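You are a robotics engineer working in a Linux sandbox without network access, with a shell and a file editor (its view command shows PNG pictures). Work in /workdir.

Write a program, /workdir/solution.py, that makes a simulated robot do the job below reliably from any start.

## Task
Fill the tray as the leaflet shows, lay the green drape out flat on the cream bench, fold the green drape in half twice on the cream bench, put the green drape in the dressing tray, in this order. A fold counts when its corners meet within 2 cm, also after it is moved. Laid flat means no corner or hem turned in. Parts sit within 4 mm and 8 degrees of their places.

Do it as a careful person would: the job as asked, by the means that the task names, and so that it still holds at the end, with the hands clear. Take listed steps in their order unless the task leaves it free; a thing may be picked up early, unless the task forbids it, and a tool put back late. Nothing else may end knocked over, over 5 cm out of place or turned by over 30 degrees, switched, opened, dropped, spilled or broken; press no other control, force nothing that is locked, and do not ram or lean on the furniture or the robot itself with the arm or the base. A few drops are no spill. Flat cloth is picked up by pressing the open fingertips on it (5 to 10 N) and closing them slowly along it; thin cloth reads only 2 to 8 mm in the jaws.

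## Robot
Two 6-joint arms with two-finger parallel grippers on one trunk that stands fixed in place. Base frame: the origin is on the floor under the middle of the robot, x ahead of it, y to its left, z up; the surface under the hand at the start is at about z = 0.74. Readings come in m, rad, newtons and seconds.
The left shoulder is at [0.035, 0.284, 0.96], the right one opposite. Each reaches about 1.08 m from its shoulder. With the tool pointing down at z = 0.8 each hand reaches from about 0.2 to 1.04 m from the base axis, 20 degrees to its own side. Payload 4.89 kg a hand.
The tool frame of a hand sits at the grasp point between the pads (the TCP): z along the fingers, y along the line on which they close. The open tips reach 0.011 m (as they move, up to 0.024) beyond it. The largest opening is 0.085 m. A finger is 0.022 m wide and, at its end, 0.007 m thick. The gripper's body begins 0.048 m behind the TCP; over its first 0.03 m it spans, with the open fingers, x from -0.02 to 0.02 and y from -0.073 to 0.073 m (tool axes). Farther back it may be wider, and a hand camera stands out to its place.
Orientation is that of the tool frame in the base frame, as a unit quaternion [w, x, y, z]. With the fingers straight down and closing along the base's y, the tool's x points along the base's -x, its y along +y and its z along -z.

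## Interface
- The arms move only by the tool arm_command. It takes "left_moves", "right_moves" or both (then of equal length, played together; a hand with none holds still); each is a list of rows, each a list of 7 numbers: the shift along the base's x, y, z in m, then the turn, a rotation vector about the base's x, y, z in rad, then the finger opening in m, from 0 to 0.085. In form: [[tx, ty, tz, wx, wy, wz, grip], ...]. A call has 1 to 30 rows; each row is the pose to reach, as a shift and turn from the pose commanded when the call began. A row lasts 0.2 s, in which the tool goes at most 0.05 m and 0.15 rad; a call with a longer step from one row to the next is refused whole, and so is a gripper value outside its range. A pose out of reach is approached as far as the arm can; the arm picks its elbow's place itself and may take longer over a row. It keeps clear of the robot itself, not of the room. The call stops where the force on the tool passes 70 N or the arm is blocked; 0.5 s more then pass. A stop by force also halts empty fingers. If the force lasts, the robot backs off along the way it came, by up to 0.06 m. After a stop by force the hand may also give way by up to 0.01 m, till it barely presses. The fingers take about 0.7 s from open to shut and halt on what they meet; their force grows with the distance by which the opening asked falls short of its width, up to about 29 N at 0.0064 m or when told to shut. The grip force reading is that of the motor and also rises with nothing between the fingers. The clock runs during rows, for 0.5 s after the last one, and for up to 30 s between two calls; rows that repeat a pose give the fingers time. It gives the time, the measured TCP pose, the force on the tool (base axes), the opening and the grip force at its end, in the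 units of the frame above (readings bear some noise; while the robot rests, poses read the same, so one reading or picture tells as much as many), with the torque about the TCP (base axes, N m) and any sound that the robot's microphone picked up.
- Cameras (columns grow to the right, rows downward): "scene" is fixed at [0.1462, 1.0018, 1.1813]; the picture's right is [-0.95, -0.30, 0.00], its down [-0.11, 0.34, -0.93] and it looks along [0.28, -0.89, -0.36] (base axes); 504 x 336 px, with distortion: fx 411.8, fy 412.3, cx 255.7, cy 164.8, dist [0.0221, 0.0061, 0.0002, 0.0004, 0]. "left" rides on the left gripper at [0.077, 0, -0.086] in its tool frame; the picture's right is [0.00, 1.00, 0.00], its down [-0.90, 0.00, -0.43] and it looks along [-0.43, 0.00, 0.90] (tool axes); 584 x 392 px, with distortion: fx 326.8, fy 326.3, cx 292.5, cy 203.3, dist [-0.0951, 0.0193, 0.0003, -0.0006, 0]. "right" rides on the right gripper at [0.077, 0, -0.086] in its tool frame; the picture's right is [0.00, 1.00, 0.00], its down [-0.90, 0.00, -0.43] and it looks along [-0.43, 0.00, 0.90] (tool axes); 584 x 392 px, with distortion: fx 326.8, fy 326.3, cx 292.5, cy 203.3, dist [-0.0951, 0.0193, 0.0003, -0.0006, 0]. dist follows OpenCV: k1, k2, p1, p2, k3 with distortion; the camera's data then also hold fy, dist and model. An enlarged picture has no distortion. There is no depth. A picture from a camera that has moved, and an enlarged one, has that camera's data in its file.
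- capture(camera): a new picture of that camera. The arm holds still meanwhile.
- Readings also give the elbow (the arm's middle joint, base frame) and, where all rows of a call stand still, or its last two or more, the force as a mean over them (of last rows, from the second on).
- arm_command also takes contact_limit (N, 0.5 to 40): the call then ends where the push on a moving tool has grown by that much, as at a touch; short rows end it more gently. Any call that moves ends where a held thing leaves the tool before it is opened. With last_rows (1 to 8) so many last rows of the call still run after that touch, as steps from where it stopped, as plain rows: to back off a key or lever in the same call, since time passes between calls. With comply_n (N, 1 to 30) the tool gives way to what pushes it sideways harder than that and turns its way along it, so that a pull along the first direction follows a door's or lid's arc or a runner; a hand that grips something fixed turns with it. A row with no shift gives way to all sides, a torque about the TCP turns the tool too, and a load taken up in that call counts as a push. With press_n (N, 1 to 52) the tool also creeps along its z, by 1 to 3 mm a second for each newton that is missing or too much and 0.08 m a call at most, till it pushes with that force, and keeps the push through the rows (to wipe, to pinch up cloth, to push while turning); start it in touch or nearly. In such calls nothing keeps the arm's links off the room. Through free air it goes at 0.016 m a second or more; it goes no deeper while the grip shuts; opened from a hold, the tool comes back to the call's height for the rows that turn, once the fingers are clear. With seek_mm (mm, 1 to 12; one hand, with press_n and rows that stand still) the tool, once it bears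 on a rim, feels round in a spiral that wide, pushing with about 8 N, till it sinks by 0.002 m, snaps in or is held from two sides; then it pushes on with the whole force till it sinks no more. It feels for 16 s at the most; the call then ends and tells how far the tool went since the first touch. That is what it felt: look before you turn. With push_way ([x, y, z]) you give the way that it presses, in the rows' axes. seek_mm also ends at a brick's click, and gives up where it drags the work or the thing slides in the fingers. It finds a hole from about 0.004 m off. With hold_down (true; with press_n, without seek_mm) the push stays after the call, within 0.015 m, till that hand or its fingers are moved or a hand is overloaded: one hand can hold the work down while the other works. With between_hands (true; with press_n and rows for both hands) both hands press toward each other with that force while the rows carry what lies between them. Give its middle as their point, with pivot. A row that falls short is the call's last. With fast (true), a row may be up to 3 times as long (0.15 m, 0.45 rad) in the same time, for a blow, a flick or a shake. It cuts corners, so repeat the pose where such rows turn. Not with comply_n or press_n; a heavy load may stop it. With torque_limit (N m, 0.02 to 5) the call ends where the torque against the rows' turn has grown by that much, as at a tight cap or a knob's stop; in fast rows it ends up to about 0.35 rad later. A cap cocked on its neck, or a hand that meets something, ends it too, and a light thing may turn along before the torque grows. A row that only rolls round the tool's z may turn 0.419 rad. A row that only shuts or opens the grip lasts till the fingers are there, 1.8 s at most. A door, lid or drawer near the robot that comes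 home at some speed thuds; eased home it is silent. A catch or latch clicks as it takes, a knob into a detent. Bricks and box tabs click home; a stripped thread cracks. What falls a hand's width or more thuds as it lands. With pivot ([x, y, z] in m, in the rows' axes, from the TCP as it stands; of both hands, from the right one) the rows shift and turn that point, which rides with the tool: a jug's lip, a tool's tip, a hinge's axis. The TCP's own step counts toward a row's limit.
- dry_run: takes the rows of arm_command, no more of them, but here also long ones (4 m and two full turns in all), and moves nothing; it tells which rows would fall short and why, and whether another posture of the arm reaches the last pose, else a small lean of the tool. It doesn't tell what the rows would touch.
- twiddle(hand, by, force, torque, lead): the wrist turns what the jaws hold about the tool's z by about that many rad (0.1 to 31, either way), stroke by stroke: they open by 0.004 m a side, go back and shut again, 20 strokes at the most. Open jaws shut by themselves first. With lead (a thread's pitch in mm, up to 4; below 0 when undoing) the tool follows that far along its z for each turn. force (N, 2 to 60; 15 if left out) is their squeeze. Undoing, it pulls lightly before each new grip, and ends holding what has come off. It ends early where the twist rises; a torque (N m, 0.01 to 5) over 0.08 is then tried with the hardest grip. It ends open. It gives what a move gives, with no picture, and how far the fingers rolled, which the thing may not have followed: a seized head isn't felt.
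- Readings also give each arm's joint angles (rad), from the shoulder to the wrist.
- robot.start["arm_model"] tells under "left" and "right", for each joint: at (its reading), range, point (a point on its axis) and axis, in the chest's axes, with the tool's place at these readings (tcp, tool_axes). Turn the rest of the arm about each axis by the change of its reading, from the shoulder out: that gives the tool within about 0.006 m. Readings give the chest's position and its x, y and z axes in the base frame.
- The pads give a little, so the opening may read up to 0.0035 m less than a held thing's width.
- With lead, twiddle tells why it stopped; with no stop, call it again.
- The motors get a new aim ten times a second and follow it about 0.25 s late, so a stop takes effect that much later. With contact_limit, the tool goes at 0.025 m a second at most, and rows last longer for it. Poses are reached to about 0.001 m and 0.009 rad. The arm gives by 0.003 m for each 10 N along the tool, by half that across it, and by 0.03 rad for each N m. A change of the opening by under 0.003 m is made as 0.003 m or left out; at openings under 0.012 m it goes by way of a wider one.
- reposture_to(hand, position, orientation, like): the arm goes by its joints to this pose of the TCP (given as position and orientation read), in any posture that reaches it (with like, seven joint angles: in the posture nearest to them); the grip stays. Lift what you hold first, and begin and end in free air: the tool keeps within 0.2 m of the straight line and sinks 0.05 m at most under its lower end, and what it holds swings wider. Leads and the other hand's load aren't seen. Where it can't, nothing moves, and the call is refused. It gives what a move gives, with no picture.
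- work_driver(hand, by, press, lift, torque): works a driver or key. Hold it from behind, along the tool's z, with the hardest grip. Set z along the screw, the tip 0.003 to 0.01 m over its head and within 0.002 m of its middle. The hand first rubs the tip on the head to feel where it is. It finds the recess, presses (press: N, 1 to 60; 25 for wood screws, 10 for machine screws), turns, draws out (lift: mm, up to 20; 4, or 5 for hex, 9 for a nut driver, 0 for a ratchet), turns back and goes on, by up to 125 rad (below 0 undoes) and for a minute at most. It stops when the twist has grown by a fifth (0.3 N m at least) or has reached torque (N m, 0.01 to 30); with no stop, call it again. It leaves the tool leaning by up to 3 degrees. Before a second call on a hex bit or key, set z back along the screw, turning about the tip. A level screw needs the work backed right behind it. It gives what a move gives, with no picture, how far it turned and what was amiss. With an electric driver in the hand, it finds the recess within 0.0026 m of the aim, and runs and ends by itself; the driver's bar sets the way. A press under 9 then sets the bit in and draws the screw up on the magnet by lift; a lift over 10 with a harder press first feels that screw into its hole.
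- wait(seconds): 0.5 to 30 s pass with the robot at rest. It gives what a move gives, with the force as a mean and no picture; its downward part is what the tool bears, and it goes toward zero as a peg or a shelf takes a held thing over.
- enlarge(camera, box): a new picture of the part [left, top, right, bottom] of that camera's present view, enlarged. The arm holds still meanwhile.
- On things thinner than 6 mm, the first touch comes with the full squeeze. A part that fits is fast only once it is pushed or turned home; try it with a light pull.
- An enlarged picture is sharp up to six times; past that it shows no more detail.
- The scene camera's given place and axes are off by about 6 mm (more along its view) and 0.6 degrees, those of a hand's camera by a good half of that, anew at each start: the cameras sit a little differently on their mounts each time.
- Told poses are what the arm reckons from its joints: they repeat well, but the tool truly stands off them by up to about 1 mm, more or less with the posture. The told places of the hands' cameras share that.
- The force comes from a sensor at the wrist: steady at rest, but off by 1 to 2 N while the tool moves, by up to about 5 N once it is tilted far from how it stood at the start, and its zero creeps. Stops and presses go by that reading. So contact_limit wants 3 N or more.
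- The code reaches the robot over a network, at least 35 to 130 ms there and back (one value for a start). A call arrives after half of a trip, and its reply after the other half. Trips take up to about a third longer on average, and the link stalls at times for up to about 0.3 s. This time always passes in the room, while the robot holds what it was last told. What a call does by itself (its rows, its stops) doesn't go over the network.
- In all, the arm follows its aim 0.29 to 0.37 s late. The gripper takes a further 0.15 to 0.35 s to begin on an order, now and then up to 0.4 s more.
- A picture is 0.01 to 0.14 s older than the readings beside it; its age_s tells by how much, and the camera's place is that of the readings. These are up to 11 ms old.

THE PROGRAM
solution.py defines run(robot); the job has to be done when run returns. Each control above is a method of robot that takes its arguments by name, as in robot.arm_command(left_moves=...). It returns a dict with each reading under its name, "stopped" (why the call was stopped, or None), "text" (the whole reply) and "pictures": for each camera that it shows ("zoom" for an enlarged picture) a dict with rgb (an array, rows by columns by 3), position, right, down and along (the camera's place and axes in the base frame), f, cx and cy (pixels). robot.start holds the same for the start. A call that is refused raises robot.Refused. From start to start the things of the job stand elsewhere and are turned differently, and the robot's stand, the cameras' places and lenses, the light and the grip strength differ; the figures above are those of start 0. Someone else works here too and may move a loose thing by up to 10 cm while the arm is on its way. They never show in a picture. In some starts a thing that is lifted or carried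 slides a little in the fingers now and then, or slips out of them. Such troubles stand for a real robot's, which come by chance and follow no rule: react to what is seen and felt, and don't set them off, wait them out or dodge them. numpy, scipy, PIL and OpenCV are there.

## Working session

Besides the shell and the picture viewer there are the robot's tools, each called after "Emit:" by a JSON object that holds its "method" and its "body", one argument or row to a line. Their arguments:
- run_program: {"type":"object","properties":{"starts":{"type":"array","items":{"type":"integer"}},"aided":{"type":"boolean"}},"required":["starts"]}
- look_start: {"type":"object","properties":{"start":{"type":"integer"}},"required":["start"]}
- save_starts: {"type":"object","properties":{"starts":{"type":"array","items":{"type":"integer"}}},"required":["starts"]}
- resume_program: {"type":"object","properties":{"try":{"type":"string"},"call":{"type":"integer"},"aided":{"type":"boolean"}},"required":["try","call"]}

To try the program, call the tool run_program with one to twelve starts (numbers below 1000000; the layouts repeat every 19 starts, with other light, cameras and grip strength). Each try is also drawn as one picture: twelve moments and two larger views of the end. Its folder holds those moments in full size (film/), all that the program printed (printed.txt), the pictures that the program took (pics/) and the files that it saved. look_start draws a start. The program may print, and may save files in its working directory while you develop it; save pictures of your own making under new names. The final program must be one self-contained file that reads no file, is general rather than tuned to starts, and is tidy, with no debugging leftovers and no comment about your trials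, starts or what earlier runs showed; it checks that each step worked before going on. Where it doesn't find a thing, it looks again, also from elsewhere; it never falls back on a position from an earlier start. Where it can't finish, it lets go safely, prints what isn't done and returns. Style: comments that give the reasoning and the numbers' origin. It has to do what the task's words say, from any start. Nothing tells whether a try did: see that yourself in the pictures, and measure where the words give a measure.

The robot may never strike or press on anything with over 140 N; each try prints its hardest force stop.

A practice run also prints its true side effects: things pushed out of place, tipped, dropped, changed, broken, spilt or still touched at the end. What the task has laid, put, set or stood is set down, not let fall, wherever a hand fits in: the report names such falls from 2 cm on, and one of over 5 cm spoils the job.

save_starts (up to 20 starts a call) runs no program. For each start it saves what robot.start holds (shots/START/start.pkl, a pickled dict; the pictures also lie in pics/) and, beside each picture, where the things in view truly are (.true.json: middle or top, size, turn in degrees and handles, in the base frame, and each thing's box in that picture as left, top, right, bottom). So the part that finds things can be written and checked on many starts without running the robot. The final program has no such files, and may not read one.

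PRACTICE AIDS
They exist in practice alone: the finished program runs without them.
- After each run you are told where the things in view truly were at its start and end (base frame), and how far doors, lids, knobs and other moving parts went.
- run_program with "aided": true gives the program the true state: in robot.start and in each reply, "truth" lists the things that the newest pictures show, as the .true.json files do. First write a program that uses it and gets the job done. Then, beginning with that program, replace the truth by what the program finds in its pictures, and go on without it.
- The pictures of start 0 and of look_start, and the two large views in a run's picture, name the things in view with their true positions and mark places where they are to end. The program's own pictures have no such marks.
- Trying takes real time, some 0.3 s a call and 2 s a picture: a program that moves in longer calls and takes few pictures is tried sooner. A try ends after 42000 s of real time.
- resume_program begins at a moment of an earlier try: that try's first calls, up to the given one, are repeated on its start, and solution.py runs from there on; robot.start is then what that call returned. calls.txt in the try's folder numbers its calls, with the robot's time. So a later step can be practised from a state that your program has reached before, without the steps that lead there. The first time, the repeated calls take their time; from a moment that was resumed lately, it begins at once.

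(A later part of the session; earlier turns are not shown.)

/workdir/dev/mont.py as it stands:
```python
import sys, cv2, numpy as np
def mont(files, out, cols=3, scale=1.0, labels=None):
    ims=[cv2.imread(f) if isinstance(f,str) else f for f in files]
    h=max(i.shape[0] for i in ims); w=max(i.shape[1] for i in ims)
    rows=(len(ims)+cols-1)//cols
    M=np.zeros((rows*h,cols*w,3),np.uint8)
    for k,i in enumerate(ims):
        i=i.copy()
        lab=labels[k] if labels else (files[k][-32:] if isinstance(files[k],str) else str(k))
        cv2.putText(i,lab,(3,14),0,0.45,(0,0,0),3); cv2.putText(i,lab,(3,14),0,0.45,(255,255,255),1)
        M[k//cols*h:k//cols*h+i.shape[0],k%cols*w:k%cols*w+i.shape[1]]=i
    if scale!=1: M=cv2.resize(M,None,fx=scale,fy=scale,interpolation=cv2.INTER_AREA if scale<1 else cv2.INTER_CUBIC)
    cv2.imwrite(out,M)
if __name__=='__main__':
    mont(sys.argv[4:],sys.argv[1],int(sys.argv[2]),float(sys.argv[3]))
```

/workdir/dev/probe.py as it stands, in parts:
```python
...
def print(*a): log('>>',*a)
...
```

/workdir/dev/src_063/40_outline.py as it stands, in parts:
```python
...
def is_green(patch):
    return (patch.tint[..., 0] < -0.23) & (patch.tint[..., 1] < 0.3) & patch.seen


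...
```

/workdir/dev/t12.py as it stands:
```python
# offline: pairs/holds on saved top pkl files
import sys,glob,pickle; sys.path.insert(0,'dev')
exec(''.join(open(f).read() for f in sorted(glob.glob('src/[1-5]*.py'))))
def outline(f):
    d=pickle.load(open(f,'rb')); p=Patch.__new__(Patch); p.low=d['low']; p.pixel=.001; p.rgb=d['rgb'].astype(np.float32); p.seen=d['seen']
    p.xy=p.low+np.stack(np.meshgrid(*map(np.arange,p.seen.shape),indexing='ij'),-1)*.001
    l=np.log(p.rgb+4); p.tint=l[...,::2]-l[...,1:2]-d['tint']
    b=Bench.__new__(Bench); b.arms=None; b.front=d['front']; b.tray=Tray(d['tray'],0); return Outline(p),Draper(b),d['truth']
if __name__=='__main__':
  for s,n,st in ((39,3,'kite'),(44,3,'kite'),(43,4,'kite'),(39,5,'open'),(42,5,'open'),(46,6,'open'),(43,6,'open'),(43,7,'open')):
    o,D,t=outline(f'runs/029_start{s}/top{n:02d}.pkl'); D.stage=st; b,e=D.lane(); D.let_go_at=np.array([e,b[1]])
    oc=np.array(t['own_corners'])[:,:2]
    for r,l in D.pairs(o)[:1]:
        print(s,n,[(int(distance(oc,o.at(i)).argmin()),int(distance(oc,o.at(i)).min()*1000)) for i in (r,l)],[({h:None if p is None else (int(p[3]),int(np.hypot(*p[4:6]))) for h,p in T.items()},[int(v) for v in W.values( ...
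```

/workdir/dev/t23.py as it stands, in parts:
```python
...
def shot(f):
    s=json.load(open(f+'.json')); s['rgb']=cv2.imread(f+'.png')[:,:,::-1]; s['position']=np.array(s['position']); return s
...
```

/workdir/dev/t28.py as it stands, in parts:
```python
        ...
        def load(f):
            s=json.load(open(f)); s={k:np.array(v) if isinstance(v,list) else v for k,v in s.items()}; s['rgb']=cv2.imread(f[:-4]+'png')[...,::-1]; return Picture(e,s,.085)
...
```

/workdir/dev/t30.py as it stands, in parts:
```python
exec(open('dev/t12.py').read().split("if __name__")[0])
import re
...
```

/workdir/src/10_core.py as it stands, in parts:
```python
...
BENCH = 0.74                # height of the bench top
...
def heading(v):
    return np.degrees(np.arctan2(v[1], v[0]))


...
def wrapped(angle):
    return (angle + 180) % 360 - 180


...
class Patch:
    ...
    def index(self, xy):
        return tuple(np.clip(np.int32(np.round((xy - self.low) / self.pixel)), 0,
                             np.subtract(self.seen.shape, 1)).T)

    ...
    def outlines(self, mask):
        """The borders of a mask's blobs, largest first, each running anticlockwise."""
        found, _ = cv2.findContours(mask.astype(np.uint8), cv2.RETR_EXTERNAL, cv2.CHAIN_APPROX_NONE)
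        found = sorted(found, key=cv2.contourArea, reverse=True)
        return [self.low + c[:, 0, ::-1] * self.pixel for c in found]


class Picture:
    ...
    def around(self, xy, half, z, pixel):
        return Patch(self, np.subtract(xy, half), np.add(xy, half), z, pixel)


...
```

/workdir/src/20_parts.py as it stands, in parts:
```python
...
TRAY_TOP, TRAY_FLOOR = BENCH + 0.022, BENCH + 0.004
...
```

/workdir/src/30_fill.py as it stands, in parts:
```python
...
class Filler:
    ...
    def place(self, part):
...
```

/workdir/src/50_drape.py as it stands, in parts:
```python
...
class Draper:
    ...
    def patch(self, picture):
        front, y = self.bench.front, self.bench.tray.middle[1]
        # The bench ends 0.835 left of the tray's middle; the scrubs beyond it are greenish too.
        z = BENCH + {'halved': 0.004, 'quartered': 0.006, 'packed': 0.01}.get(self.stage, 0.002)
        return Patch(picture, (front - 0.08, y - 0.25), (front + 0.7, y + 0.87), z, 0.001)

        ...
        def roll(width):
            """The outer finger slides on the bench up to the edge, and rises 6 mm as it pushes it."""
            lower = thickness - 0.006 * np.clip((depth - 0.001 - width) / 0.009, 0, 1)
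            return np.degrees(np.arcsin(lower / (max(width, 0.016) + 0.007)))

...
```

```bash
cd /workdir; cat dev/x_top.py; cut -c1-250 runs/063_start89/log.txt; grep -h -A1 "pinch kite" runs/066*/log.txt | grep -v "^--" | cut -c1-330 | head -70
```

```text
def _run(robot):
    bench = Bench(robot)
    bench.tray=Tray(np.array([0.7252,-0.2243]),-0.71); bench.front=front=0.449
    d = Draper(bench); d.stage='halved'; a=d.arms; aim=a.aim; d.still_there=lambda *k:True
    for (xr,yr),(xl,yl),yaw,op,f,rows in P['trials']:
        T={'left':d.pinch_pose('left',np.array([xl,yl]),-yaw),'right':d.pinch_pose('right',np.array([xr,yr]),yaw)}
        d.touch_down(None,T,op/1000,f)
        a.grip(HANDS,0,rows=rows,**d.press); a.grip(HANDS,0); w0=[mm(a.width(h)) for h in HANDS]
        a.move({h:[changed(aim[h],rise=.045)] for h in HANDS},step=.02); w1=[mm(a.width(h)) for h in HANDS]
        log('STEP',yaw,op,f,rows,w0,w1,_TR.pop('press')[-2:])
        a.move({h:[changed(aim[h],rise=-.035)] for h in HANDS},step=.02); d.release(HANDS)
[9 553s] STOP stopped in row 3 (right hand): the held thing left the tool; the commanded pose is now the measured one 0.002 0.0
[10 554s] STEP 0 32 5.5 8 [2.0, 0.0] [2.0, 0.0] [[('l', 5.8, 25.6, 32.4), ('r', 5.5, 26.0, 32.0)], [('l', 6.1, 26.7, 2.0), ('r', 5.6, 26.4, 0.0)]]
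[27 583s] STEP 0 38 5.5 10 [2.4, 2.7] [2.0, 2.7] [[('l', 6.1, 25.2, 38.4), ('r', 6.7, 25.2, 38.0)], [('l', 5.7, 27.3, 2.4), ('r', 6.1, 26.6, 2.7)]]
[38 606s] STEP 0 32 8 8 [2.0, 3.2] [2.0, 3.2] [[('l', 7.3, 25.5, 32.4), ('r', 8.1, 25.9, 32.0)], [('l', 7.8, 26.1, 2.0), ('r', 8.0, 26.9, 3.2)]]
[53 633s] STOP stopped in row 3 (left hand): the held thing left the tool; the commanded pose is now the measured one 0.0 0.002
[54 634s] STEP 0 38 8 10 [0.0, 3.6] [0.0, 2.0] [[('l', 8.4, 24.9, 38.8), ('r', 7.8, 25.1, 38.0)], [('l', 7.4, 25.8, 0.0), ('r', 9.1, 26.5, 3.6)]]
[71 663s] STEP 0 26 6 7 [1.6, 4.8] [1.6, 4.4] [[('l', 7.7, 25.6, 26.0), ('r', 6.5, 26.0, 26.0)], [('l', 5.0, 26.2, 1.6), ('r', 5.7, 26.2, 4.8)]]
[83 686s] STEP 0 46 5.5 12 [3.2, 2.0] [3.2, 2.0] [[('l', 5.0, 23.8, 46.0), ('r', 5.9, 23.8, 46.4)], [('l', 5.4, 26.3, 3.2), ('r', 5.0, 26.4, 2.0)]]
[86 692s] END t 692.1 real 1171
[305 437s] pinch kite {'left': (2.5, -7, [-12.0, 1.0]), 'right': (10.1, -7, [35.0, -5.0])}
[305 437s]    press [[('l', 4.8, 25.6, 42.5), ('r', 6.7, 25.5, 42.8)], [('l', 6.3, 25.5, 42.5), ('r', 6.1, 25.6, 42.8)], [('l', 5.8, 25.7, 42.8), ('r', 6.0, 25.5, 42.8)], [('l', 5.8, 25.4, 42.8), ('r', 6.5, 25.5, 42.8)], [('l', 5.3, 25.4, 42.8), ('r', 6.8, 25.5, 42.8)], [('l', 6.0, 25.5, 42.5), ('r', 5.6, 25.5, 42.8)], [('l', 5.
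[178 285s] pinch kite {'left': (2.3, 0, [-12.0, 1.0]), 'right': (2.3, 0, [12.0, 1.0])}
[178 285s]    press [[('l', 3.1, 25.2, 42.0), ('r', 4.5, 25.6, 42.4)], [('l', 6.6, 25.0, 42.0), ('r', 5.6, 25.3, 42.4)], [('l', 6.4, 24.8, 42.0), ('r', 5.6, 25.5, 42.4)], [('l', 7.0, 24.8, 42.0), ('r', 5.9, 25.5, 42.4)], [('l', 7.4, 24.8, 42.0), ('r', 5.9, 25.4, 42.4)], [('l', 6.9, 24.7, 42.0), ('r', 5.7, 25.4, 42.4)], [('l', 4.
[266 509s] pinch kite {'left': (3.6, 0, [-12.0, 2.0]), 'right': (5.3, 0, [31.0, -1.0])}
[266 509s]    press [[('l', 2.1, 30.7, 41.6), ('r', 6.2, 27.2, 42.4)], [('l', 3.6, 29.0, 41.6), ('r', 6.3, 27.3, 42.4)], [('l', 5.1, 28.0, 41.6), ('r', 6.4, 27.2, 42.4)], [('l', 4.8, 27.7, 41.6), ('r', 6.1, 27.2, 42.4)], [('l', 6.6, 27.3, 41.6), ('r', 6.3, 27.2, 42.4)], [('l', 7.0, 30.4, 3.6), ('r', 6.3, 30.2, 5.3)]]
[292 553s] pinch kite {'left': (12.0, 6, [-12.0, -0.0]), 'right': (7.6, 6, [25.0, 3.0])}
[292 553s]    press [[('l', 2.6, 26.9, 46.0), ('r', 5.9, 26.4, 45.1)], [('l', 4.7, 25.8, 46.0), ('r', 5.5, 26.5, 45.6)], [('l', 6.5, 25.9, 46.0), ('r', 6.7, 26.3, 45.6)], [('l', 6.4, 25.7, 46.0), ('r', 5.2, 26.4, 45.6)], [('l', 6.2, 25.7, 46.0), ('r', 6.7, 26.3, 45.6)], [('l', 6.2, 25.6, 46.0), ('r', 5.3, 26.4, 45.6)], [('l', 6.
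[316 596s] pinch kite {'left': (2.1, -31, [9.0, -8.0]), 'right': (4.0, 50, [16.0, 14.0])}
[316 596s]    press [[('l', 2.3, 30.0, 38.9), ('r', 2.6, 30.3, 39.7)], [('l', 4.3, 29.0, 38.9), ('r', 4.7, 29.5, 39.7)], [('l', 6.0, 28.7, 38.9), ('r', 5.8, 29.2, 39.7)], [('l', 5.9, 28.6, 38.9), ('r', 5.6, 28.9, 39.7)], [('l', 6.2, 28.6, 38.9), ('r', 5.5, 28.6, 39.7)], [('l', 5.7, 28.5, 38.9), ('r', 5.8, 28.6, 39.7)], [('l', 6.
[402 771s] pinch kite {'left': (1.7, 1, [-12.0, -0.0]), 'right': (3.6, 1, [13.0, 1.0])}
[402 771s]    press [[('l', 0.7, 28.9, 42.4), ('r', 1.8, 26.3, 42.0)], [('l', 5.5, 27.0, 42.4), ('r', 5.8, 25.8, 42.0)], [('l', 5.3, 27.0, 42.4), ('r', 5.3, 25.8, 42.0)], [('l', 5.3, 27.0, 42.4), ('r', 5.5, 25.7, 42.0)], [('l', 6.1, 28.7, 1.7), ('r', 6.1, 28.0, 3.6)]]
[493 940s] pinch kite {'left': (2.3, 3, [-12.0, 1.0]), 'right': (2.3, 3, [12.0, 2.0])}
[493 940s]    press [[('l', 2.8, 28.2, 42.4), ('r', 0.8, 29.0, 42.0)], [('l', 5.7, 27.7, 42.4), ('r', 2.5, 27.0, 42.0)], [('l', 6.0, 27.2, 42.4), ('r', 4.3, 26.5, 42.0)], [('l', 5.9, 26.9, 42.4), ('r', 5.8, 25.9, 42.0)], [('l', 5.9, 27.0, 42.4), ('r', 6.7, 25.7, 42.0)], [('l', 5.8, 27.0, 42.4), ('r', 5.3, 26.0, 42.0)], [('l', 6.
[697 1363s] pinch kite {'left': (2.7, 20, [-12.0, -3.0]), 'right': (2.3, 19, [11.0, 4.0])}
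[697 1363s]    press [[('l', 4.5, 25.8, 42.4), ('r', 0.9, 28.4, 42.4)], [('l', 6.8, 25.7, 42.4), ('r', 1.6, 25.9, 42.4)], [('l', 5.4, 25.5, 42.4), ('r', 5.3, 25.5, 42.4)], [('l', 5.7, 25.5, 42.4), ('r', 5.6, 25.6, 42.4)], [('l', 5.7, 25.4, 42.4), ('r', 5.7, 25.4, 42.4)], [('l', 6.9, 25.2, 42.4), ('r', 6.0, 25.5, 42.4)], [('l', 6
[171 265s] pinch kite {'left': (0.0, 55, [-7.0, -10.0]), 'right': (2.3, 55, [7.0, 10.0])}
[171 265s]    press [[('l', 3.3, 29.4, 42.5), ('r', 4.8, 25.6, 42.5)], [('l', 3.8, 28.5, 42.5), ('r', 6.4, 25.6, 42.5)], [('l', 4.4, 27.5, 42.5), ('r', 5.2, 25.6, 42.5)], [('l', 5.2, 28.6, 0.0), ('r', 6.1, 27.3, 2.3)]]
[192 307s] pinch kite {'left': (2.3, 52, [-8.0, -9.0]), 'right': (2.7, 52, [8.0, 9.0])}
[192 307s]    press [[('l', 4.6, 24.9, 46.0), ('r', 3.1, 24.9, 46.0)], [('l', 4.6, 24.8, 46.0), ('r', 4.8, 24.8, 46.4)], [('l', 6.1, 24.7, 46.4), ('r', 5.2, 24.5, 46.4)], [('l', 6.0, 26.5, 2.3), ('r', 5.4, 26.4, 2.7)]]
[196 318s] pinch kite {'left': (2.0, 1, [-12.0, -1.0]), 'right': (2.7, 1, [12.0, -0.0])}
[196 318s]    press [[('l', 0.9, 27.4, 42.5), ('r', 1.6, 29.7, 42.0)], [('l', 3.4, 25.9, 42.5), ('r', 1.7, 27.3, 42.0)], [('l', 5.1, 25.8, 42.5), ('r', 3.6, 26.0, 42.0)], [('l', 7.4, 25.5, 42.5), ('r', 5.2, 25.9, 42.0)], [('l', 4.8, 25.6, 42.5), ('r', 6.5, 25.9, 42.0)], [('l', 5.8, 25.6, 42.5), ('r', 5.6, 25.9, 42.0)], [('l', 4.
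[362 654s] pinch kite {'left': (2.5, 2, [-12.0, -2.0]), 'right': (2.5, 2, [12.0, 1.0])}
[362 654s]    press [[('l', 4.7, 26.5, 42.5), ('r', 1.1, 29.2, 42.0)], [('l', 6.9, 26.0, 42.5), ('r', 2.1, 26.8, 42.0)], [('l', 5.5, 26.0, 42.5), ('r', 5.3, 26.3, 42.0)], [('l', 6.9, 26.0, 42.5), ('r', 5.5, 26.5, 42.0)], [('l', 6.6, 26.0, 42.5), ('r', 5.2, 26.4, 42.0)], [('l', 6.7, 26.0, 42.5), ('r', 7.0, 26.1, 42.5)], [('l', 6.
[408 748s] pinch kite {'left': (10.5, 14, [-12.0, -3.0]), 'right': (2.5, 14, [12.0, 3.0])}
[408 748s]    press [[('l', 6.2, 25.9, 42.0), ('r', 1.1, 27.8, 42.5)], [('l', 6.3, 25.9, 42.0), ('r', 2.8, 25.6, 42.5)], [('l', 6.1, 25.9, 42.0), ('r', 5.6, 25.5, 42.8)], [('l', 6.1, 25.9, 42.0), ('r', 6.1, 25.7, 42.5)], [('l', 6.6, 25.9, 42.0), ('r', 7.3, 25.6, 42.8)], [('l', 7.1, 25.9, 42.0), ('r', 7.6, 25.4, 42.8)], [('l', 6.
[431 791s] pinch kite {'left': (3.2, 13, [-12.0, -2.0]), 'right': (2.7, 13, [12.0, 3.0])}
[431 791s]    press [[('l', 4.1, 24.4, 46.0), ('r', 1.1, 30.0, 45.5)], [('l', 6.3, 24.3, 46.0), ('r', 0.7, 27.6, 45.5)], [('l', 4.7, 24.4, 46.0), ('r', 3.0, 24.9, 46.0)], [('l', 5.8, 24.2, 46.0), ('r', 5.4, 24.7, 46.0)], [('l', 6.5, 24.1, 46.5), ('r', 5.3, 24.7, 46.0)], [('l', 5.8, 27.1, 3.2), ('r', 7.3, 26.8, 2.7)]]
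[559 1026s] pinch kite {'left': (3.5, 32, [-11.0, -5.0]), 'right': (3.2, 32, [9.0, 8.0])}
[559 1026s]    press [[('l', 6.0, 27.2, 42.8), ('r', 1.0, 29.0, 42.0)], [('l', 5.9, 27.0, 42.8), ('r', 1.3, 26.3, 42.0)], [('l', 5.6, 26.7, 42.8), ('r', 3.3, 25.1, 42.0)], [('l', 6.3, 26.7, 42.8), ('r', 6.6, 24.8, 42.0)], [('l', 6.0, 26.7, 42.8), ('r', 5.3, 24.4, 42.0)], [('l', 5.5, 26.7, 42.8), ('r', 6.8, 24.5, 42.0)], [('l', 6
[587 1066s] pinch kite {'left': (7.3, 32, [-11.0, -6.0]), 'right': (4.5, 31, [10.0, 7.0])}
[587 1066s]    press [[('l', 6.2, 25.8, 46.0), ('r', 2.6, 24.3, 46.0)], [('l', 5.6, 25.5, 46.0), ('r', 5.2, 24.0, 46.0)], [('l', 5.4, 25.6, 46.0), ('r', 6.9, 23.8, 46.0)], [('l', 5.4, 25.6, 46.0), ('r', 7.1, 24.1, 46.0)], [('l', 5.1, 25.6, 46.0), ('r', 6.9, 24.0, 46.0)], [('l', 5.4, 25.6, 46.0), ('r', 6.9, 23.8, 46.0)], [('l', 6
[612 1112s] pinch kite {'left': (6.0, -94, [-4.0, -12.0]), 'right': (3.5, 54, [7.0, 10.0])}
[612 1112s]    press [[('l', 7.2, 27.1, 39.5), ('r', 2.4, 24.2, 39.3)], [('l', 6.4, 26.7, 39.5), ('r', 5.1, 24.2, 39.3)], [('l', 4.8, 26.6, 39.5), ('r', 5.3, 24.2, 39.3)], [('l', 7.3, 26.7, 39.5), ('r', 7.5, 24.2, 39.3)], [('l', 6.6, 26.6, 39.5), ('r', 5.2, 24.2, 39.3)], [('l', 6.1, 29.5, 6.0), ('r', 7.6, 25.6, 3.5)]]
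[665 1209s] pinch kite {'left': (3.5, 13, [-12.0, -3.0]), 'right': (2.5, 13, [12.0, 3.0])}
[665 1209s]    press [[('l', 3.7, 25.0, 42.5), ('r', 4.6, 25.1, 42.5)], [('l', 6.8, 24.8, 42.5), ('r', 6.0, 25.2, 42.8)], [('l', 6.7, 24.7, 42.5), ('r', 6.4, 25.1, 42.8)], [('l', 6.1, 24.7, 42.5), ('r', 5.8, 25.1, 42.8)], [('l', 6.0, 24.7, 42.5), ('r', 6.3, 25.1, 42.8)], [('l', 6.8, 24.7, 42.5), ('r', 6.4, 25.1, 42.8)], [('l', 6
[692 1250s] pinch kite {'left': (3.2, 16, [-12.0, -3.0]), 'right': (3.2, 16, [12.0, 2.0])}
[692 1250s]    press [[('l', 5.9, 25.4, 46.0), ('r', 0.4, 28.3, 46.5)], [('l', 5.6, 25.5, 46.0), ('r', 3.0, 24.9, 46.5)], [('l', 6.7, 25.3, 46.5), ('r', 3.9, 24.5, 46.5)], [('l', 6.1, 25.4, 46.0), ('r', 5.0, 24.5, 46.7)], [('l', 5.7, 25.4, 46.0), ('r', 7.1, 24.0, 46.5)], [('l', 6.9, 28.2, 3.2), ('r', 4.7, 26.8, 3.2)]]
[175 270s] pinch kite {'left': (2.5, 3, [-12.0, 2.0]), 'right': (2.5, 2, [12.0, 0.0])}
[175 270s]    press [[('l', 4.8, 26.0, 42.3), ('r', 5.7, 25.1, 42.3)], [('l', 5.5, 25.4, 42.3), ('r', 6.3, 25.1, 42.3)], [('l', 5.9, 25.1, 42.3), ('r', 6.7, 25.1, 42.3)], [('l', 5.7, 25.3, 42.3), ('r', 6.7, 25.1, 42.3)], [('l', 5.8, 25.2, 42.3), ('r', 6.8, 25.1, 42.3)], [('l', 6.3, 25.1, 42.3), ('r', 6.8, 25.1, 42.3)], [('l', 5.
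[155 251s] pinch kite {'left': (3.2, -9, [-12.0, 3.0]), 'right': (2.4, -9, [12.0, -4.0])}
[155 251s]    press [[('l', 2.8, 31.4, 42.0), ('r', 0.3, 27.4, 42.0)], [('l', 3.2, 29.9, 42.0), ('r', 6.5, 25.6, 42.4)], [('l', 4.6, 29.0, 42.0), ('r', 5.8, 25.4, 42.4)], [('l', 5.6, 28.7, 42.0), ('r', 6.0, 25.3, 42.4)], [('l', 5.7, 28.8, 42.0), ('r', 5.8, 25.3, 42.4)], [('l', 5.4, 31.4, 3.2), ('r', 6.2, 28.0, 2.4)]]
[258 451s] pinch kite {'left': (2.0, 28, [-12.0, -4.0]), 'right': (2.8, 28, [11.0, 5.0])}
[258 451s]    press [[('l', 1.6, 30.6, 41.6), ('r', 2.5, 26.6, 42.4)], [('l', 2.0, 28.4, 42.0), ('r', 6.2, 26.2, 42.4)], [('l', 3.8, 27.6, 42.0), ('r', 5.6, 25.7, 42.4)], [('l', 5.4, 27.3, 42.0), ('r', 5.8, 25.7, 42.4)], [('l', 5.5, 27.1, 42.0), ('r', 6.3, 25.7, 42.4)], [('l', 5.4, 26.8, 42.0), ('r', 6.1, 25.7, 42.4)], [('l', 7.
[329 576s] pinch kite {'left': (2.0, 18, [-11.0, -4.0]), 'right': (2.4, 18, [11.0, 4.0])}
[329 576s]    press [[('l', 3.2, 31.5, 42.0), ('r', 2.0, 24.5, 42.0)], [('l', 3.1, 30.0, 42.0), ('r', 6.4, 24.3, 42.0)], [('l', 3.6, 29.0, 42.0), ('r', 6.0, 24.4, 42.0)], [('l', 5.0, 28.4, 42.4), ('r', 6.0, 24.4, 42.0)], [('l', 5.0, 28.4, 42.4), ('r', 5.9, 24.4, 42.0)], [('l', 5.9, 28.2, 42.4), ('r', 6.5, 24.3, 42.0)], [('l', 6.
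[379 675s] pinch kite {'left': (4.8, 5, [-12.0, -1.0]), 'right': (2.0, 5, [12.0, 1.0])}
[379 675s]    press [[('l', 1.2, 29.2, 42.0), ('r', 4.9, 25.1, 42.0)], [('l', 1.4, 27.2, 42.0), ('r', 6.3, 25.0, 42.0)], [('l', 4.4, 26.0, 42.0), ('r', 6.1, 25.0, 42.0)], [('l', 5.5, 25.9, 42.0), ('r', 6.6, 25.0, 42.0)], [('l', 5.9, 28.3, 4.8), ('r', 6.2, 26.7, 2.0)]]
[406 712s] pinch kite {'left': (2.8, 6, [-12.0, -1.0]), 'right': (2.4, 6, [12.0, 1.0])}
[406 712s]    press [[('l', 1.6, 30.7, 45.6), ('r', 3.8, 24.5, 46.0)], [('l', 1.0, 28.5, 45.6), ('r', 7.0, 24.4, 46.0)], [('l', 1.6, 26.3, 45.6), ('r', 6.7, 24.6, 46.0)], [('l', 3.9, 25.5, 46.0), ('r', 6.3, 24.5, 46.0)], [('l', 5.6, 25.3, 46.0), ('r', 6.5, 24.2, 46.0)], [('l', 6.2, 25.2, 46.0), ('r', 6.6, 24.2, 46.0)], [('l', 5.
[488 870s] pinch kite {'left': (4.0, 60, [-7.0, -10.0]), 'right': (3.6, 60, [2.0, 13.0])}
[488 870s]    press [[('l', 2.1, 31.3, 42.0), ('r', 4.8, 32.0, 42.0)], [('l', 1.6, 29.3, 42.0), ('r', 4.7, 31.6, 42.0)], [('l', 2.5, 27.3, 42.0), ('r', 4.0, 27.3, 42.0)], [('l', 4.9, 26.9, 42.0), ('r', 5.7, 26.7, 42.0)], [('l', 5.6, 26.8, 42.0), ('r', 6.0, 26.2, 42.0)], [('l', 5.5, 26.6, 42.0), ('r', 6.8, 26.0, 42.0)], [('l', 2.
[514 914s] pinch kite {'left': (6.0, -26, [-19.0, 11.0]), 'right': (2.4, -26, [20.0, -10.0])}
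[514 914s]    press [[('l', 2.5, 32.0, 46.0), ('r', 3.6, 25.1, 46.0)], [('l', 2.5, 30.3, 46.0), ('r', 7.3, 25.0, 46.4)], [('l', 2.4, 28.3, 46.0), ('r', 5.1, 25.0, 46.0)], [('l', 4.0, 27.5, 46.4), ('r', 5.3, 25.3, 46.4)], [('l', 5.8, 27.1, 46.4), ('r', 5.9, 25.1, 46.4)], [('l', 5.2, 26.9, 46.4), ('r', 6.2, 25.0, 46.4)], [('l', 4.
[538 953s] pinch kite {'left': (2.8, -64, [6.0, -10.0]), 'right': (2.8, 18, [12.0, 2.0])}
[538 953s]    press [[('l', 1.4, 30.2, 38.8), ('r', 7.8, 26.0, 39.6)], [('l', 1.0, 27.8, 38.8), ('r', 6.7, 25.8, 39.6)], [('l', 2.6, 26.9, 38.8), ('r', 5.0, 25.9, 39.2)], [('l', 5.2, 26.7, 38.8), ('r', 6.1, 26.1, 39.2)], [('l', 6.1, 26.8, 38.8), ('r', 6.1, 25.8, 39.6)], [('l', 5.6, 29.9, 2.8), ('r', 4.8, 27.6, 2.8)]]
[613 1090s] pinch kite {'left': (3.2, 23, [-11.0, -5.0]), 'right': (2.4, 23, [10.0, 7.0])}
[613 1090s]    press [[('l', 2.3, 30.9, 41.6), ('r', 6.1, 24.9, 42.4)], [('l', 3.1, 29.8, 42.0), ('r', 5.8, 24.6, 42.4)], [('l', 4.2, 28.9, 42.0), ('r', 5.7, 24.4, 42.4)], [('l', 5.7, 28.7, 42.0), ('r', 5.0, 24.4, 42.4)], [('l', 5.6, 28.7, 42.0), ('r', 7.4, 24.3, 42.4)], [('l', 5.8, 28.7, 42.0), ('r', 5.7, 24.4, 42.4)], [('l', 2
[671 1194s] pinch kite {'left': (2.8, 63, [-7.0, -10.0]), 'right': (2.4, 63, [4.0, 12.0])}
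[671 1194s]    press [[('l', 1.5, 29.9, 42.0), ('r', 5.9, 25.2, 42.4)], [('l', 2.0, 27.8, 42.0), ('r', 5.2, 24.9, 42.4)], [('l', 3.6, 26.6, 42.0), ('r', 5.8, 24.5, 42.0)], [('l', 5.9, 26.4, 42.0), ('r', 5.6, 24.6, 42.0)], [('l', 5.9, 25.9, 42.0), ('r', 6.9, 24.5, 42.4)], [('l', 5.9, 26.0, 42.0), ('r', 6.1, 24.5, 42.4)], [('l', 6
[725 1297s] pinch kite {'left': (3.6, 49, [-10.0, -7.0]), 'right': (2.8, 49, [7.0, 10.0])}
[725 1297s]    press [[('l', 1.5, 30.5, 41.6), ('r', 5.6, 24.8, 42.0)], [('l', 1.7, 28.4, 41.6), ('r', 5.0, 24.4, 42.0)], [('l', 3.8, 27.6, 42.0), ('r', 5.7, 24.3, 42.0)], [('l', 5.4, 27.3, 42.0), ('r', 5.8, 24.3, 42.0)], [('l', 5.2, 26.9, 42.0), ('r', 5.5, 24.3, 42.0)], [('l', 5.3, 26.7, 42.0), ('r', 5.5, 24.3, 42.4)], [('l', 5
[135 231s] pinch kite {'left': (2.4, 9, [-12.0, -2.0]), 'right': (10.0, 9, [12.0, 2.0])}
[135 231s]    press [[('l', 1.0, 29.6, 42.0), ('r', 1.2, 26.7, 42.0)], [('l', 1.1, 26.9, 42.0), ('r', 2.8, 24.8, 42.0)], [('l', 4.5, 25.9, 42.0), ('r', 4.8, 24.7, 42.0)], [('l', 6.7, 25.8, 42.0), ('r', 5.4, 25.0, 42.0)], [('l', 5.1, 25.9, 42.0), ('r', 6.0, 24.7, 42.0)], [('l', 6.5, 25.8, 42.0), ('r', 5.9, 24.6, 42.0)], [('l', 5.
[393 774s] pinch kite {'left': (2.0, 23, [-12.0, -3.0]), 'right': (4.4, 23, [15.0, 6.0])}
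[393 774s]    press [[('l', 2.0, 30.2, 42.0), ('r', 0.9, 28.6, 42.0)], [('l', 3.4, 29.2, 42.0), ('r', 1.2, 26.0, 42.0)], [('l', 5.1, 28.9, 42.0), ('r', 5.0, 25.4, 42.0)], [('l', 5.9, 28.3, 42.0), ('r', 5.9, 25.4, 42.3)], [('l', 5.6, 28.1, 42.0), ('r', 5.5, 25.3, 42.0)], [('l', 5.5, 28.1, 42.0), ('r', 5.5, 25.3, 42.0)], [('l', 6.
[441 872s] pinch kite {'left': (2.4, 34, [-10.0, -6.0]), 'right': (3.6, 34, [11.0, 5.0])}
[441 872s]    press [[('l', 5.0, 25.9, 42.0), ('r', 2.8, 25.1, 41.7)], [('l', 6.8, 26.0, 42.0), ('r', 6.1, 24.8, 42.0)], [('l', 6.9, 25.9, 42.0), ('r', 5.8, 24.2, 42.0)], [('l', 6.9, 25.8, 42.0), ('r', 5.9, 24.3, 42.0)], [('l', 5.0, 25.9, 42.0), ('r', 6.2, 24.2, 42.0)], [('l', 6.2, 25.8, 42.0), ('r', 6.2, 24.2, 42.0)], [('l', 1.
[145 249s] pinch kite {'left': (2.4, 13, [-12.0, -3.0]), 'right': (5.9, 13, [12.0, 3.0])}
[145 249s]    press [[('l', 3.1, 25.5, 42.1), ('r', 6.8, 24.4, 42.9)], [('l', 6.5, 25.3, 42.4), ('r', 5.8, 24.5, 42.9)], [('l', 5.4, 28.5, 2.4), ('r', 7.3, 26.9, 5.9)]]
```

```bash
cd /workdir; python3 dev/mont.py out/a.png 5 0.8 $(ls runs/066_start157/top0[3-9]*.png runs/066_start157/top1[0-7]*.png); sed -n '/VIEW 5 /,/VIEW 6 /p' runs/066_start157/log.txt | grep -v press | cut -c1-200
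```

```text
[187 334s] VIEW 5 open area 0.82 sides [294, 379, 406, 372] flaw 36 shear -16.0 ('open', 0.82, 'dist', [199, 349, 359, 394, 410, 487])
[194 349s] pinch heap {'left': (2.4, -19, [0.0, -0.0])}
[197 358s] clearance 56.9 37.0
[206 379s] VIEW 6 kite area 0.37 sides [146, 315, 260, 514] flaw 55 shear 4.0 ('open', 0.39, 'dist', [41, 253, 258, 279, 291, 527])
```

View /workdir/out/a.png

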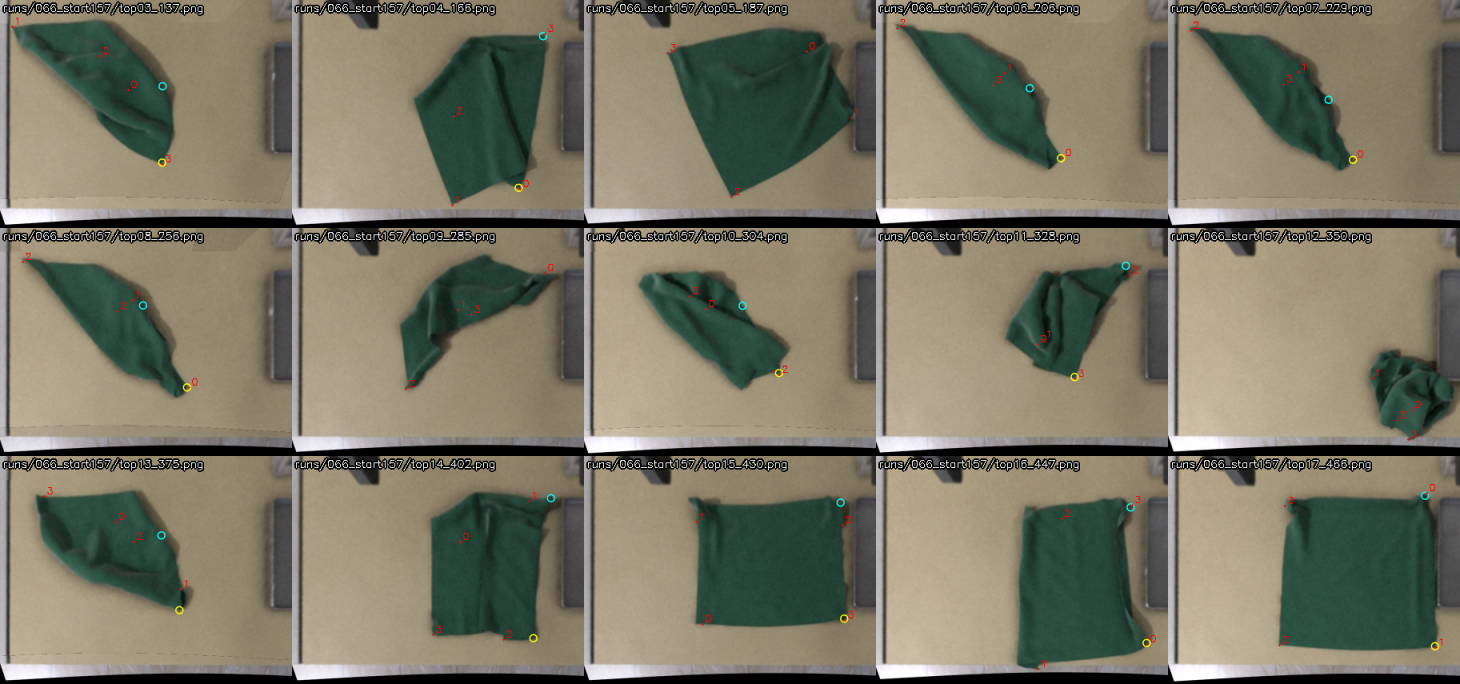

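```bash
cd /workdir; cat > dev/t31.py <<'EOF'
# fine silhouette corners on saved close-ups
exec(open('dev/t12.py').read().split("if __name__")[0])
class E: pass
def pic(shot,D):
    e=E(); e.mount=D['mount']; e.bench_tint=D['tint']; p=Picture.__new__(Picture); p.eye=e
    p.shot={'fy':shot['f'],'dist':[0]*5,**shot}; p.rgb=cv2.GaussianBlur(shot['rgb'].astype(np.float32),(0,0),.6); p.clear=np.ones(p.rgb.shape[:2],np.uint8); return p
def fine(patch):
    green=cv2.GaussianBlur(is_green(patch).astype(np.float32),(0,0),1.5)>0.5
    P=gaussian_filter1d(patch.outlines(green)[0],1,axis=0,mode='wrap')
    k=6
    turn=wrapped(heading((np.roll(P,-k,0)-P).T)-heading((P-np.roll(P,k,0)).T))
    view=cv2.erode(patch.seen.astype(np.uint8),np.ones((21,21)),borderValue=0)
    ok=(turn>45)&(turn==maximum_filter1d(turn,2*k+1,mode='wrap'))&(view[patch.index(P)]>0)
    return P[ok],P
if __name__=='__main__':
  ims=[]
  for f in sum([sorted(glob.glob(g)) for g in sys.argv[2:]],[]):
    D=pickle.load(open(f,'rb'))
    for name,full,z in D['views']:
        if name!=sys.argv[1]: continue
        if not ims: print({k:(v if k!='rgb' else v.shape) for k,v in z.items()})
        g=TRAY_FLOOR if D['stage']=='packed' else BENCH
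        p=pic(z,D); patch=p.around(D['box'][0]+.008,.03,g+.003,.0002); C,P=fine(patch)
        im=patch.rgb[:,:,::-1]; im=np.clip(im*150/np.percentile(im[...,1],30),0,255).astype(np.uint8).copy()
        for q in P: im[patch.index(q)]=(255,0,0)
        for q in C: cv2.circle(im,tuple(int(v) for v in patch.index(q)[::-1]),6,(255,0,255),1)
        if D['truth']:
            o=p.place()[0]
            for c in np.array(D['truth']['own_corners']):
                q=o[:2]+(c[:2]-o[:2])*(o[2]-g-.003)/(o[2]-c[2]); cv2.circle(im,tuple(int(v) for v in patch.index(q)[::-1]),2,(0,0,255),-1)
        im=cv2.resize(im[:300,:300][::-1,::-1],(200,200),interpolation=cv2.INTER_AREA).copy()
        cv2.putText(im,f[6:8]+' '+f.split('start')[1].replace('/close',':')[:-4]+' '+D['stage'][:4],(3,14),0,.45,(255,255,255)); ims.append(im)
  ims+=[ims[0]*0]*(-len(ims)%8); cv2.imwrite('out/a.png',np.vstack([np.hstack(ims[i:i+8]) for i in range(0,len(ims),8)]))
EOF
python3 dev/t31.py top 'runs/066*/close*.pkl' 'runs/051*/close*.pkl'
```

```text
{'position': array([0.6093, 0.1958, 1.0203]), 'right': array([0.0204, 0.9835, 0.1797]), 'down': array([ 0.9735, -0.0605,  0.2204]), 'along': array([ 0.2276,  0.1705, -0.9587]), 'f': 1099.1, 'cx': 814.6, 'cy': 740.8, 'age_s': 0.052, 'rgb': (391, 584, 3)}/workdir/dev/t31.py:24: RuntimeWarning: divide by zero encountered in divide
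  im=patch.rgb[:,:,::-1]; im=np.clip(im*150/np.percentile(im[...,1],30),0,255).astype(np.uint8).copy()
/workdir/dev/t31.py:24: RuntimeWarning: invalid value encountered in divide
  im=patch.rgb[:,:,::-1]; im=np.clip(im*150/np.percentile(im[...,1],30),0,255).astype(np.uint8).copy()
/workdir/dev/t31.py:24: RuntimeWarning: invalid value encountered in cast
  im=patch.rgb[:,:,::-1]; im=np.clip(im*150/np.percentile(im[...,1],30),0,255).astype(np.uint8).copy()
```

View /workdir/out/a.png

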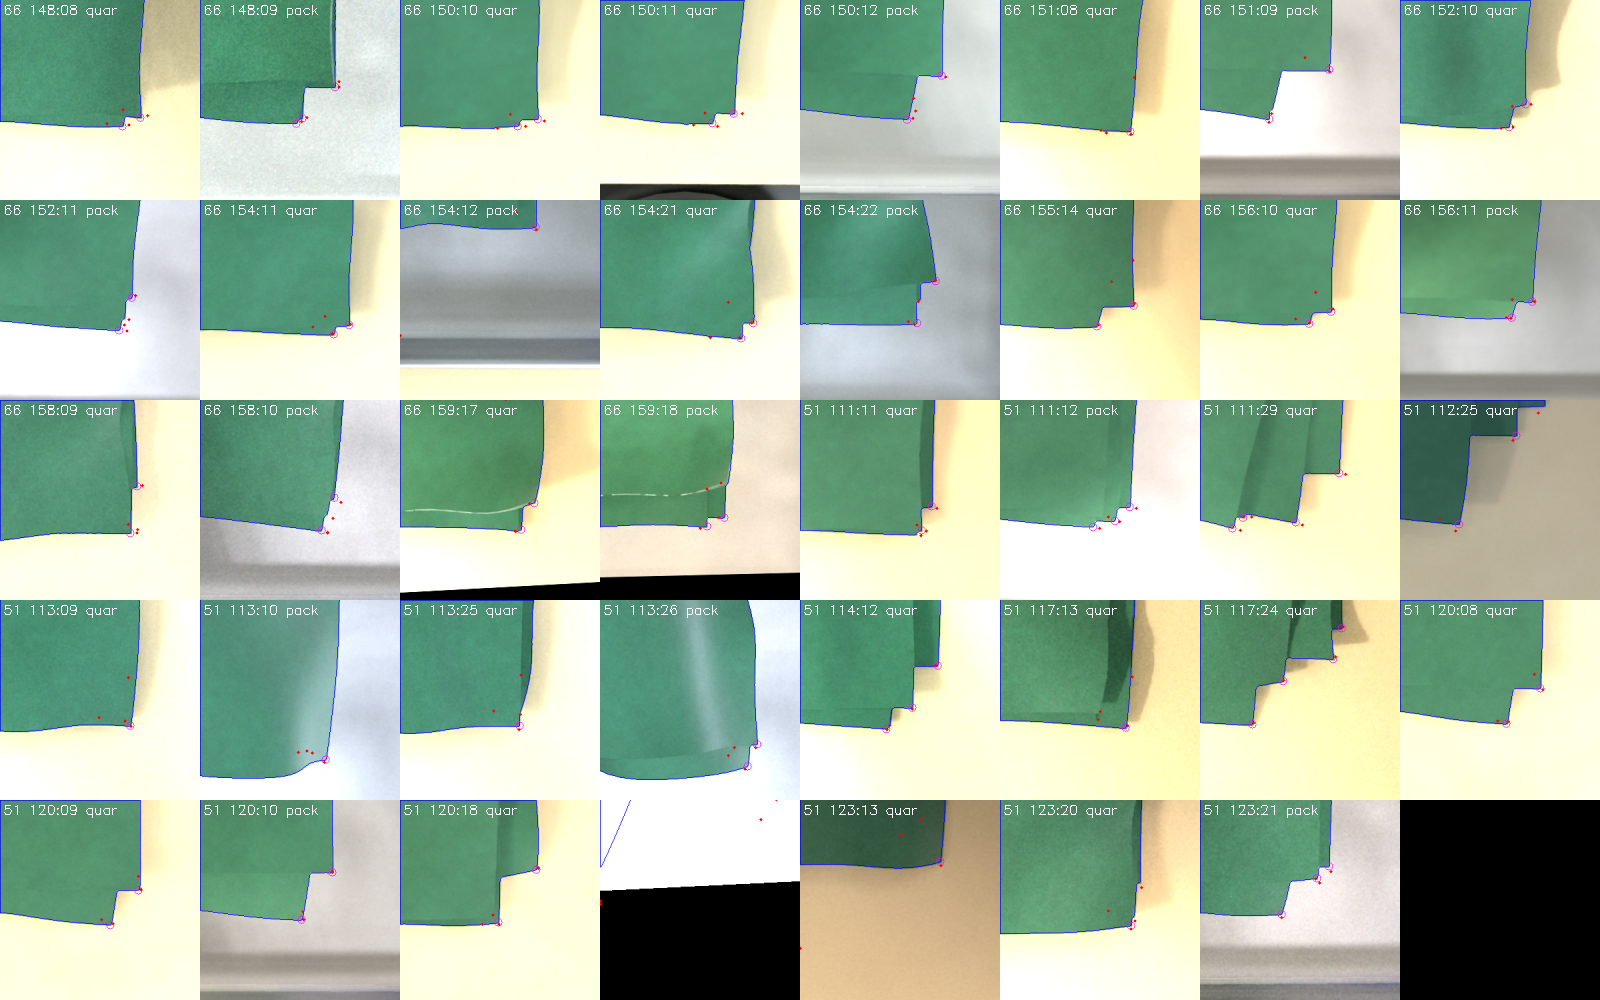

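```bash
cd /workdir; python3 dev/t31.py low 'runs/066*/close*.pkl' 'runs/051*/close*.pkl' 2>/dev/null
```

```text
{'position': array([ 0.4474, -0.0029,  0.8998]), 'right': array([-0.8191,  0.5735,  0.0057]), 'down': array([0.5048, 0.7162, 0.4818]), 'along': array([ 0.2723,  0.3976, -0.8762]), 'f': 942.1, 'cx': 312.8, 'cy': -141.0, 'age_s': 0.043, 'rgb': (391, 584, 3)}
```

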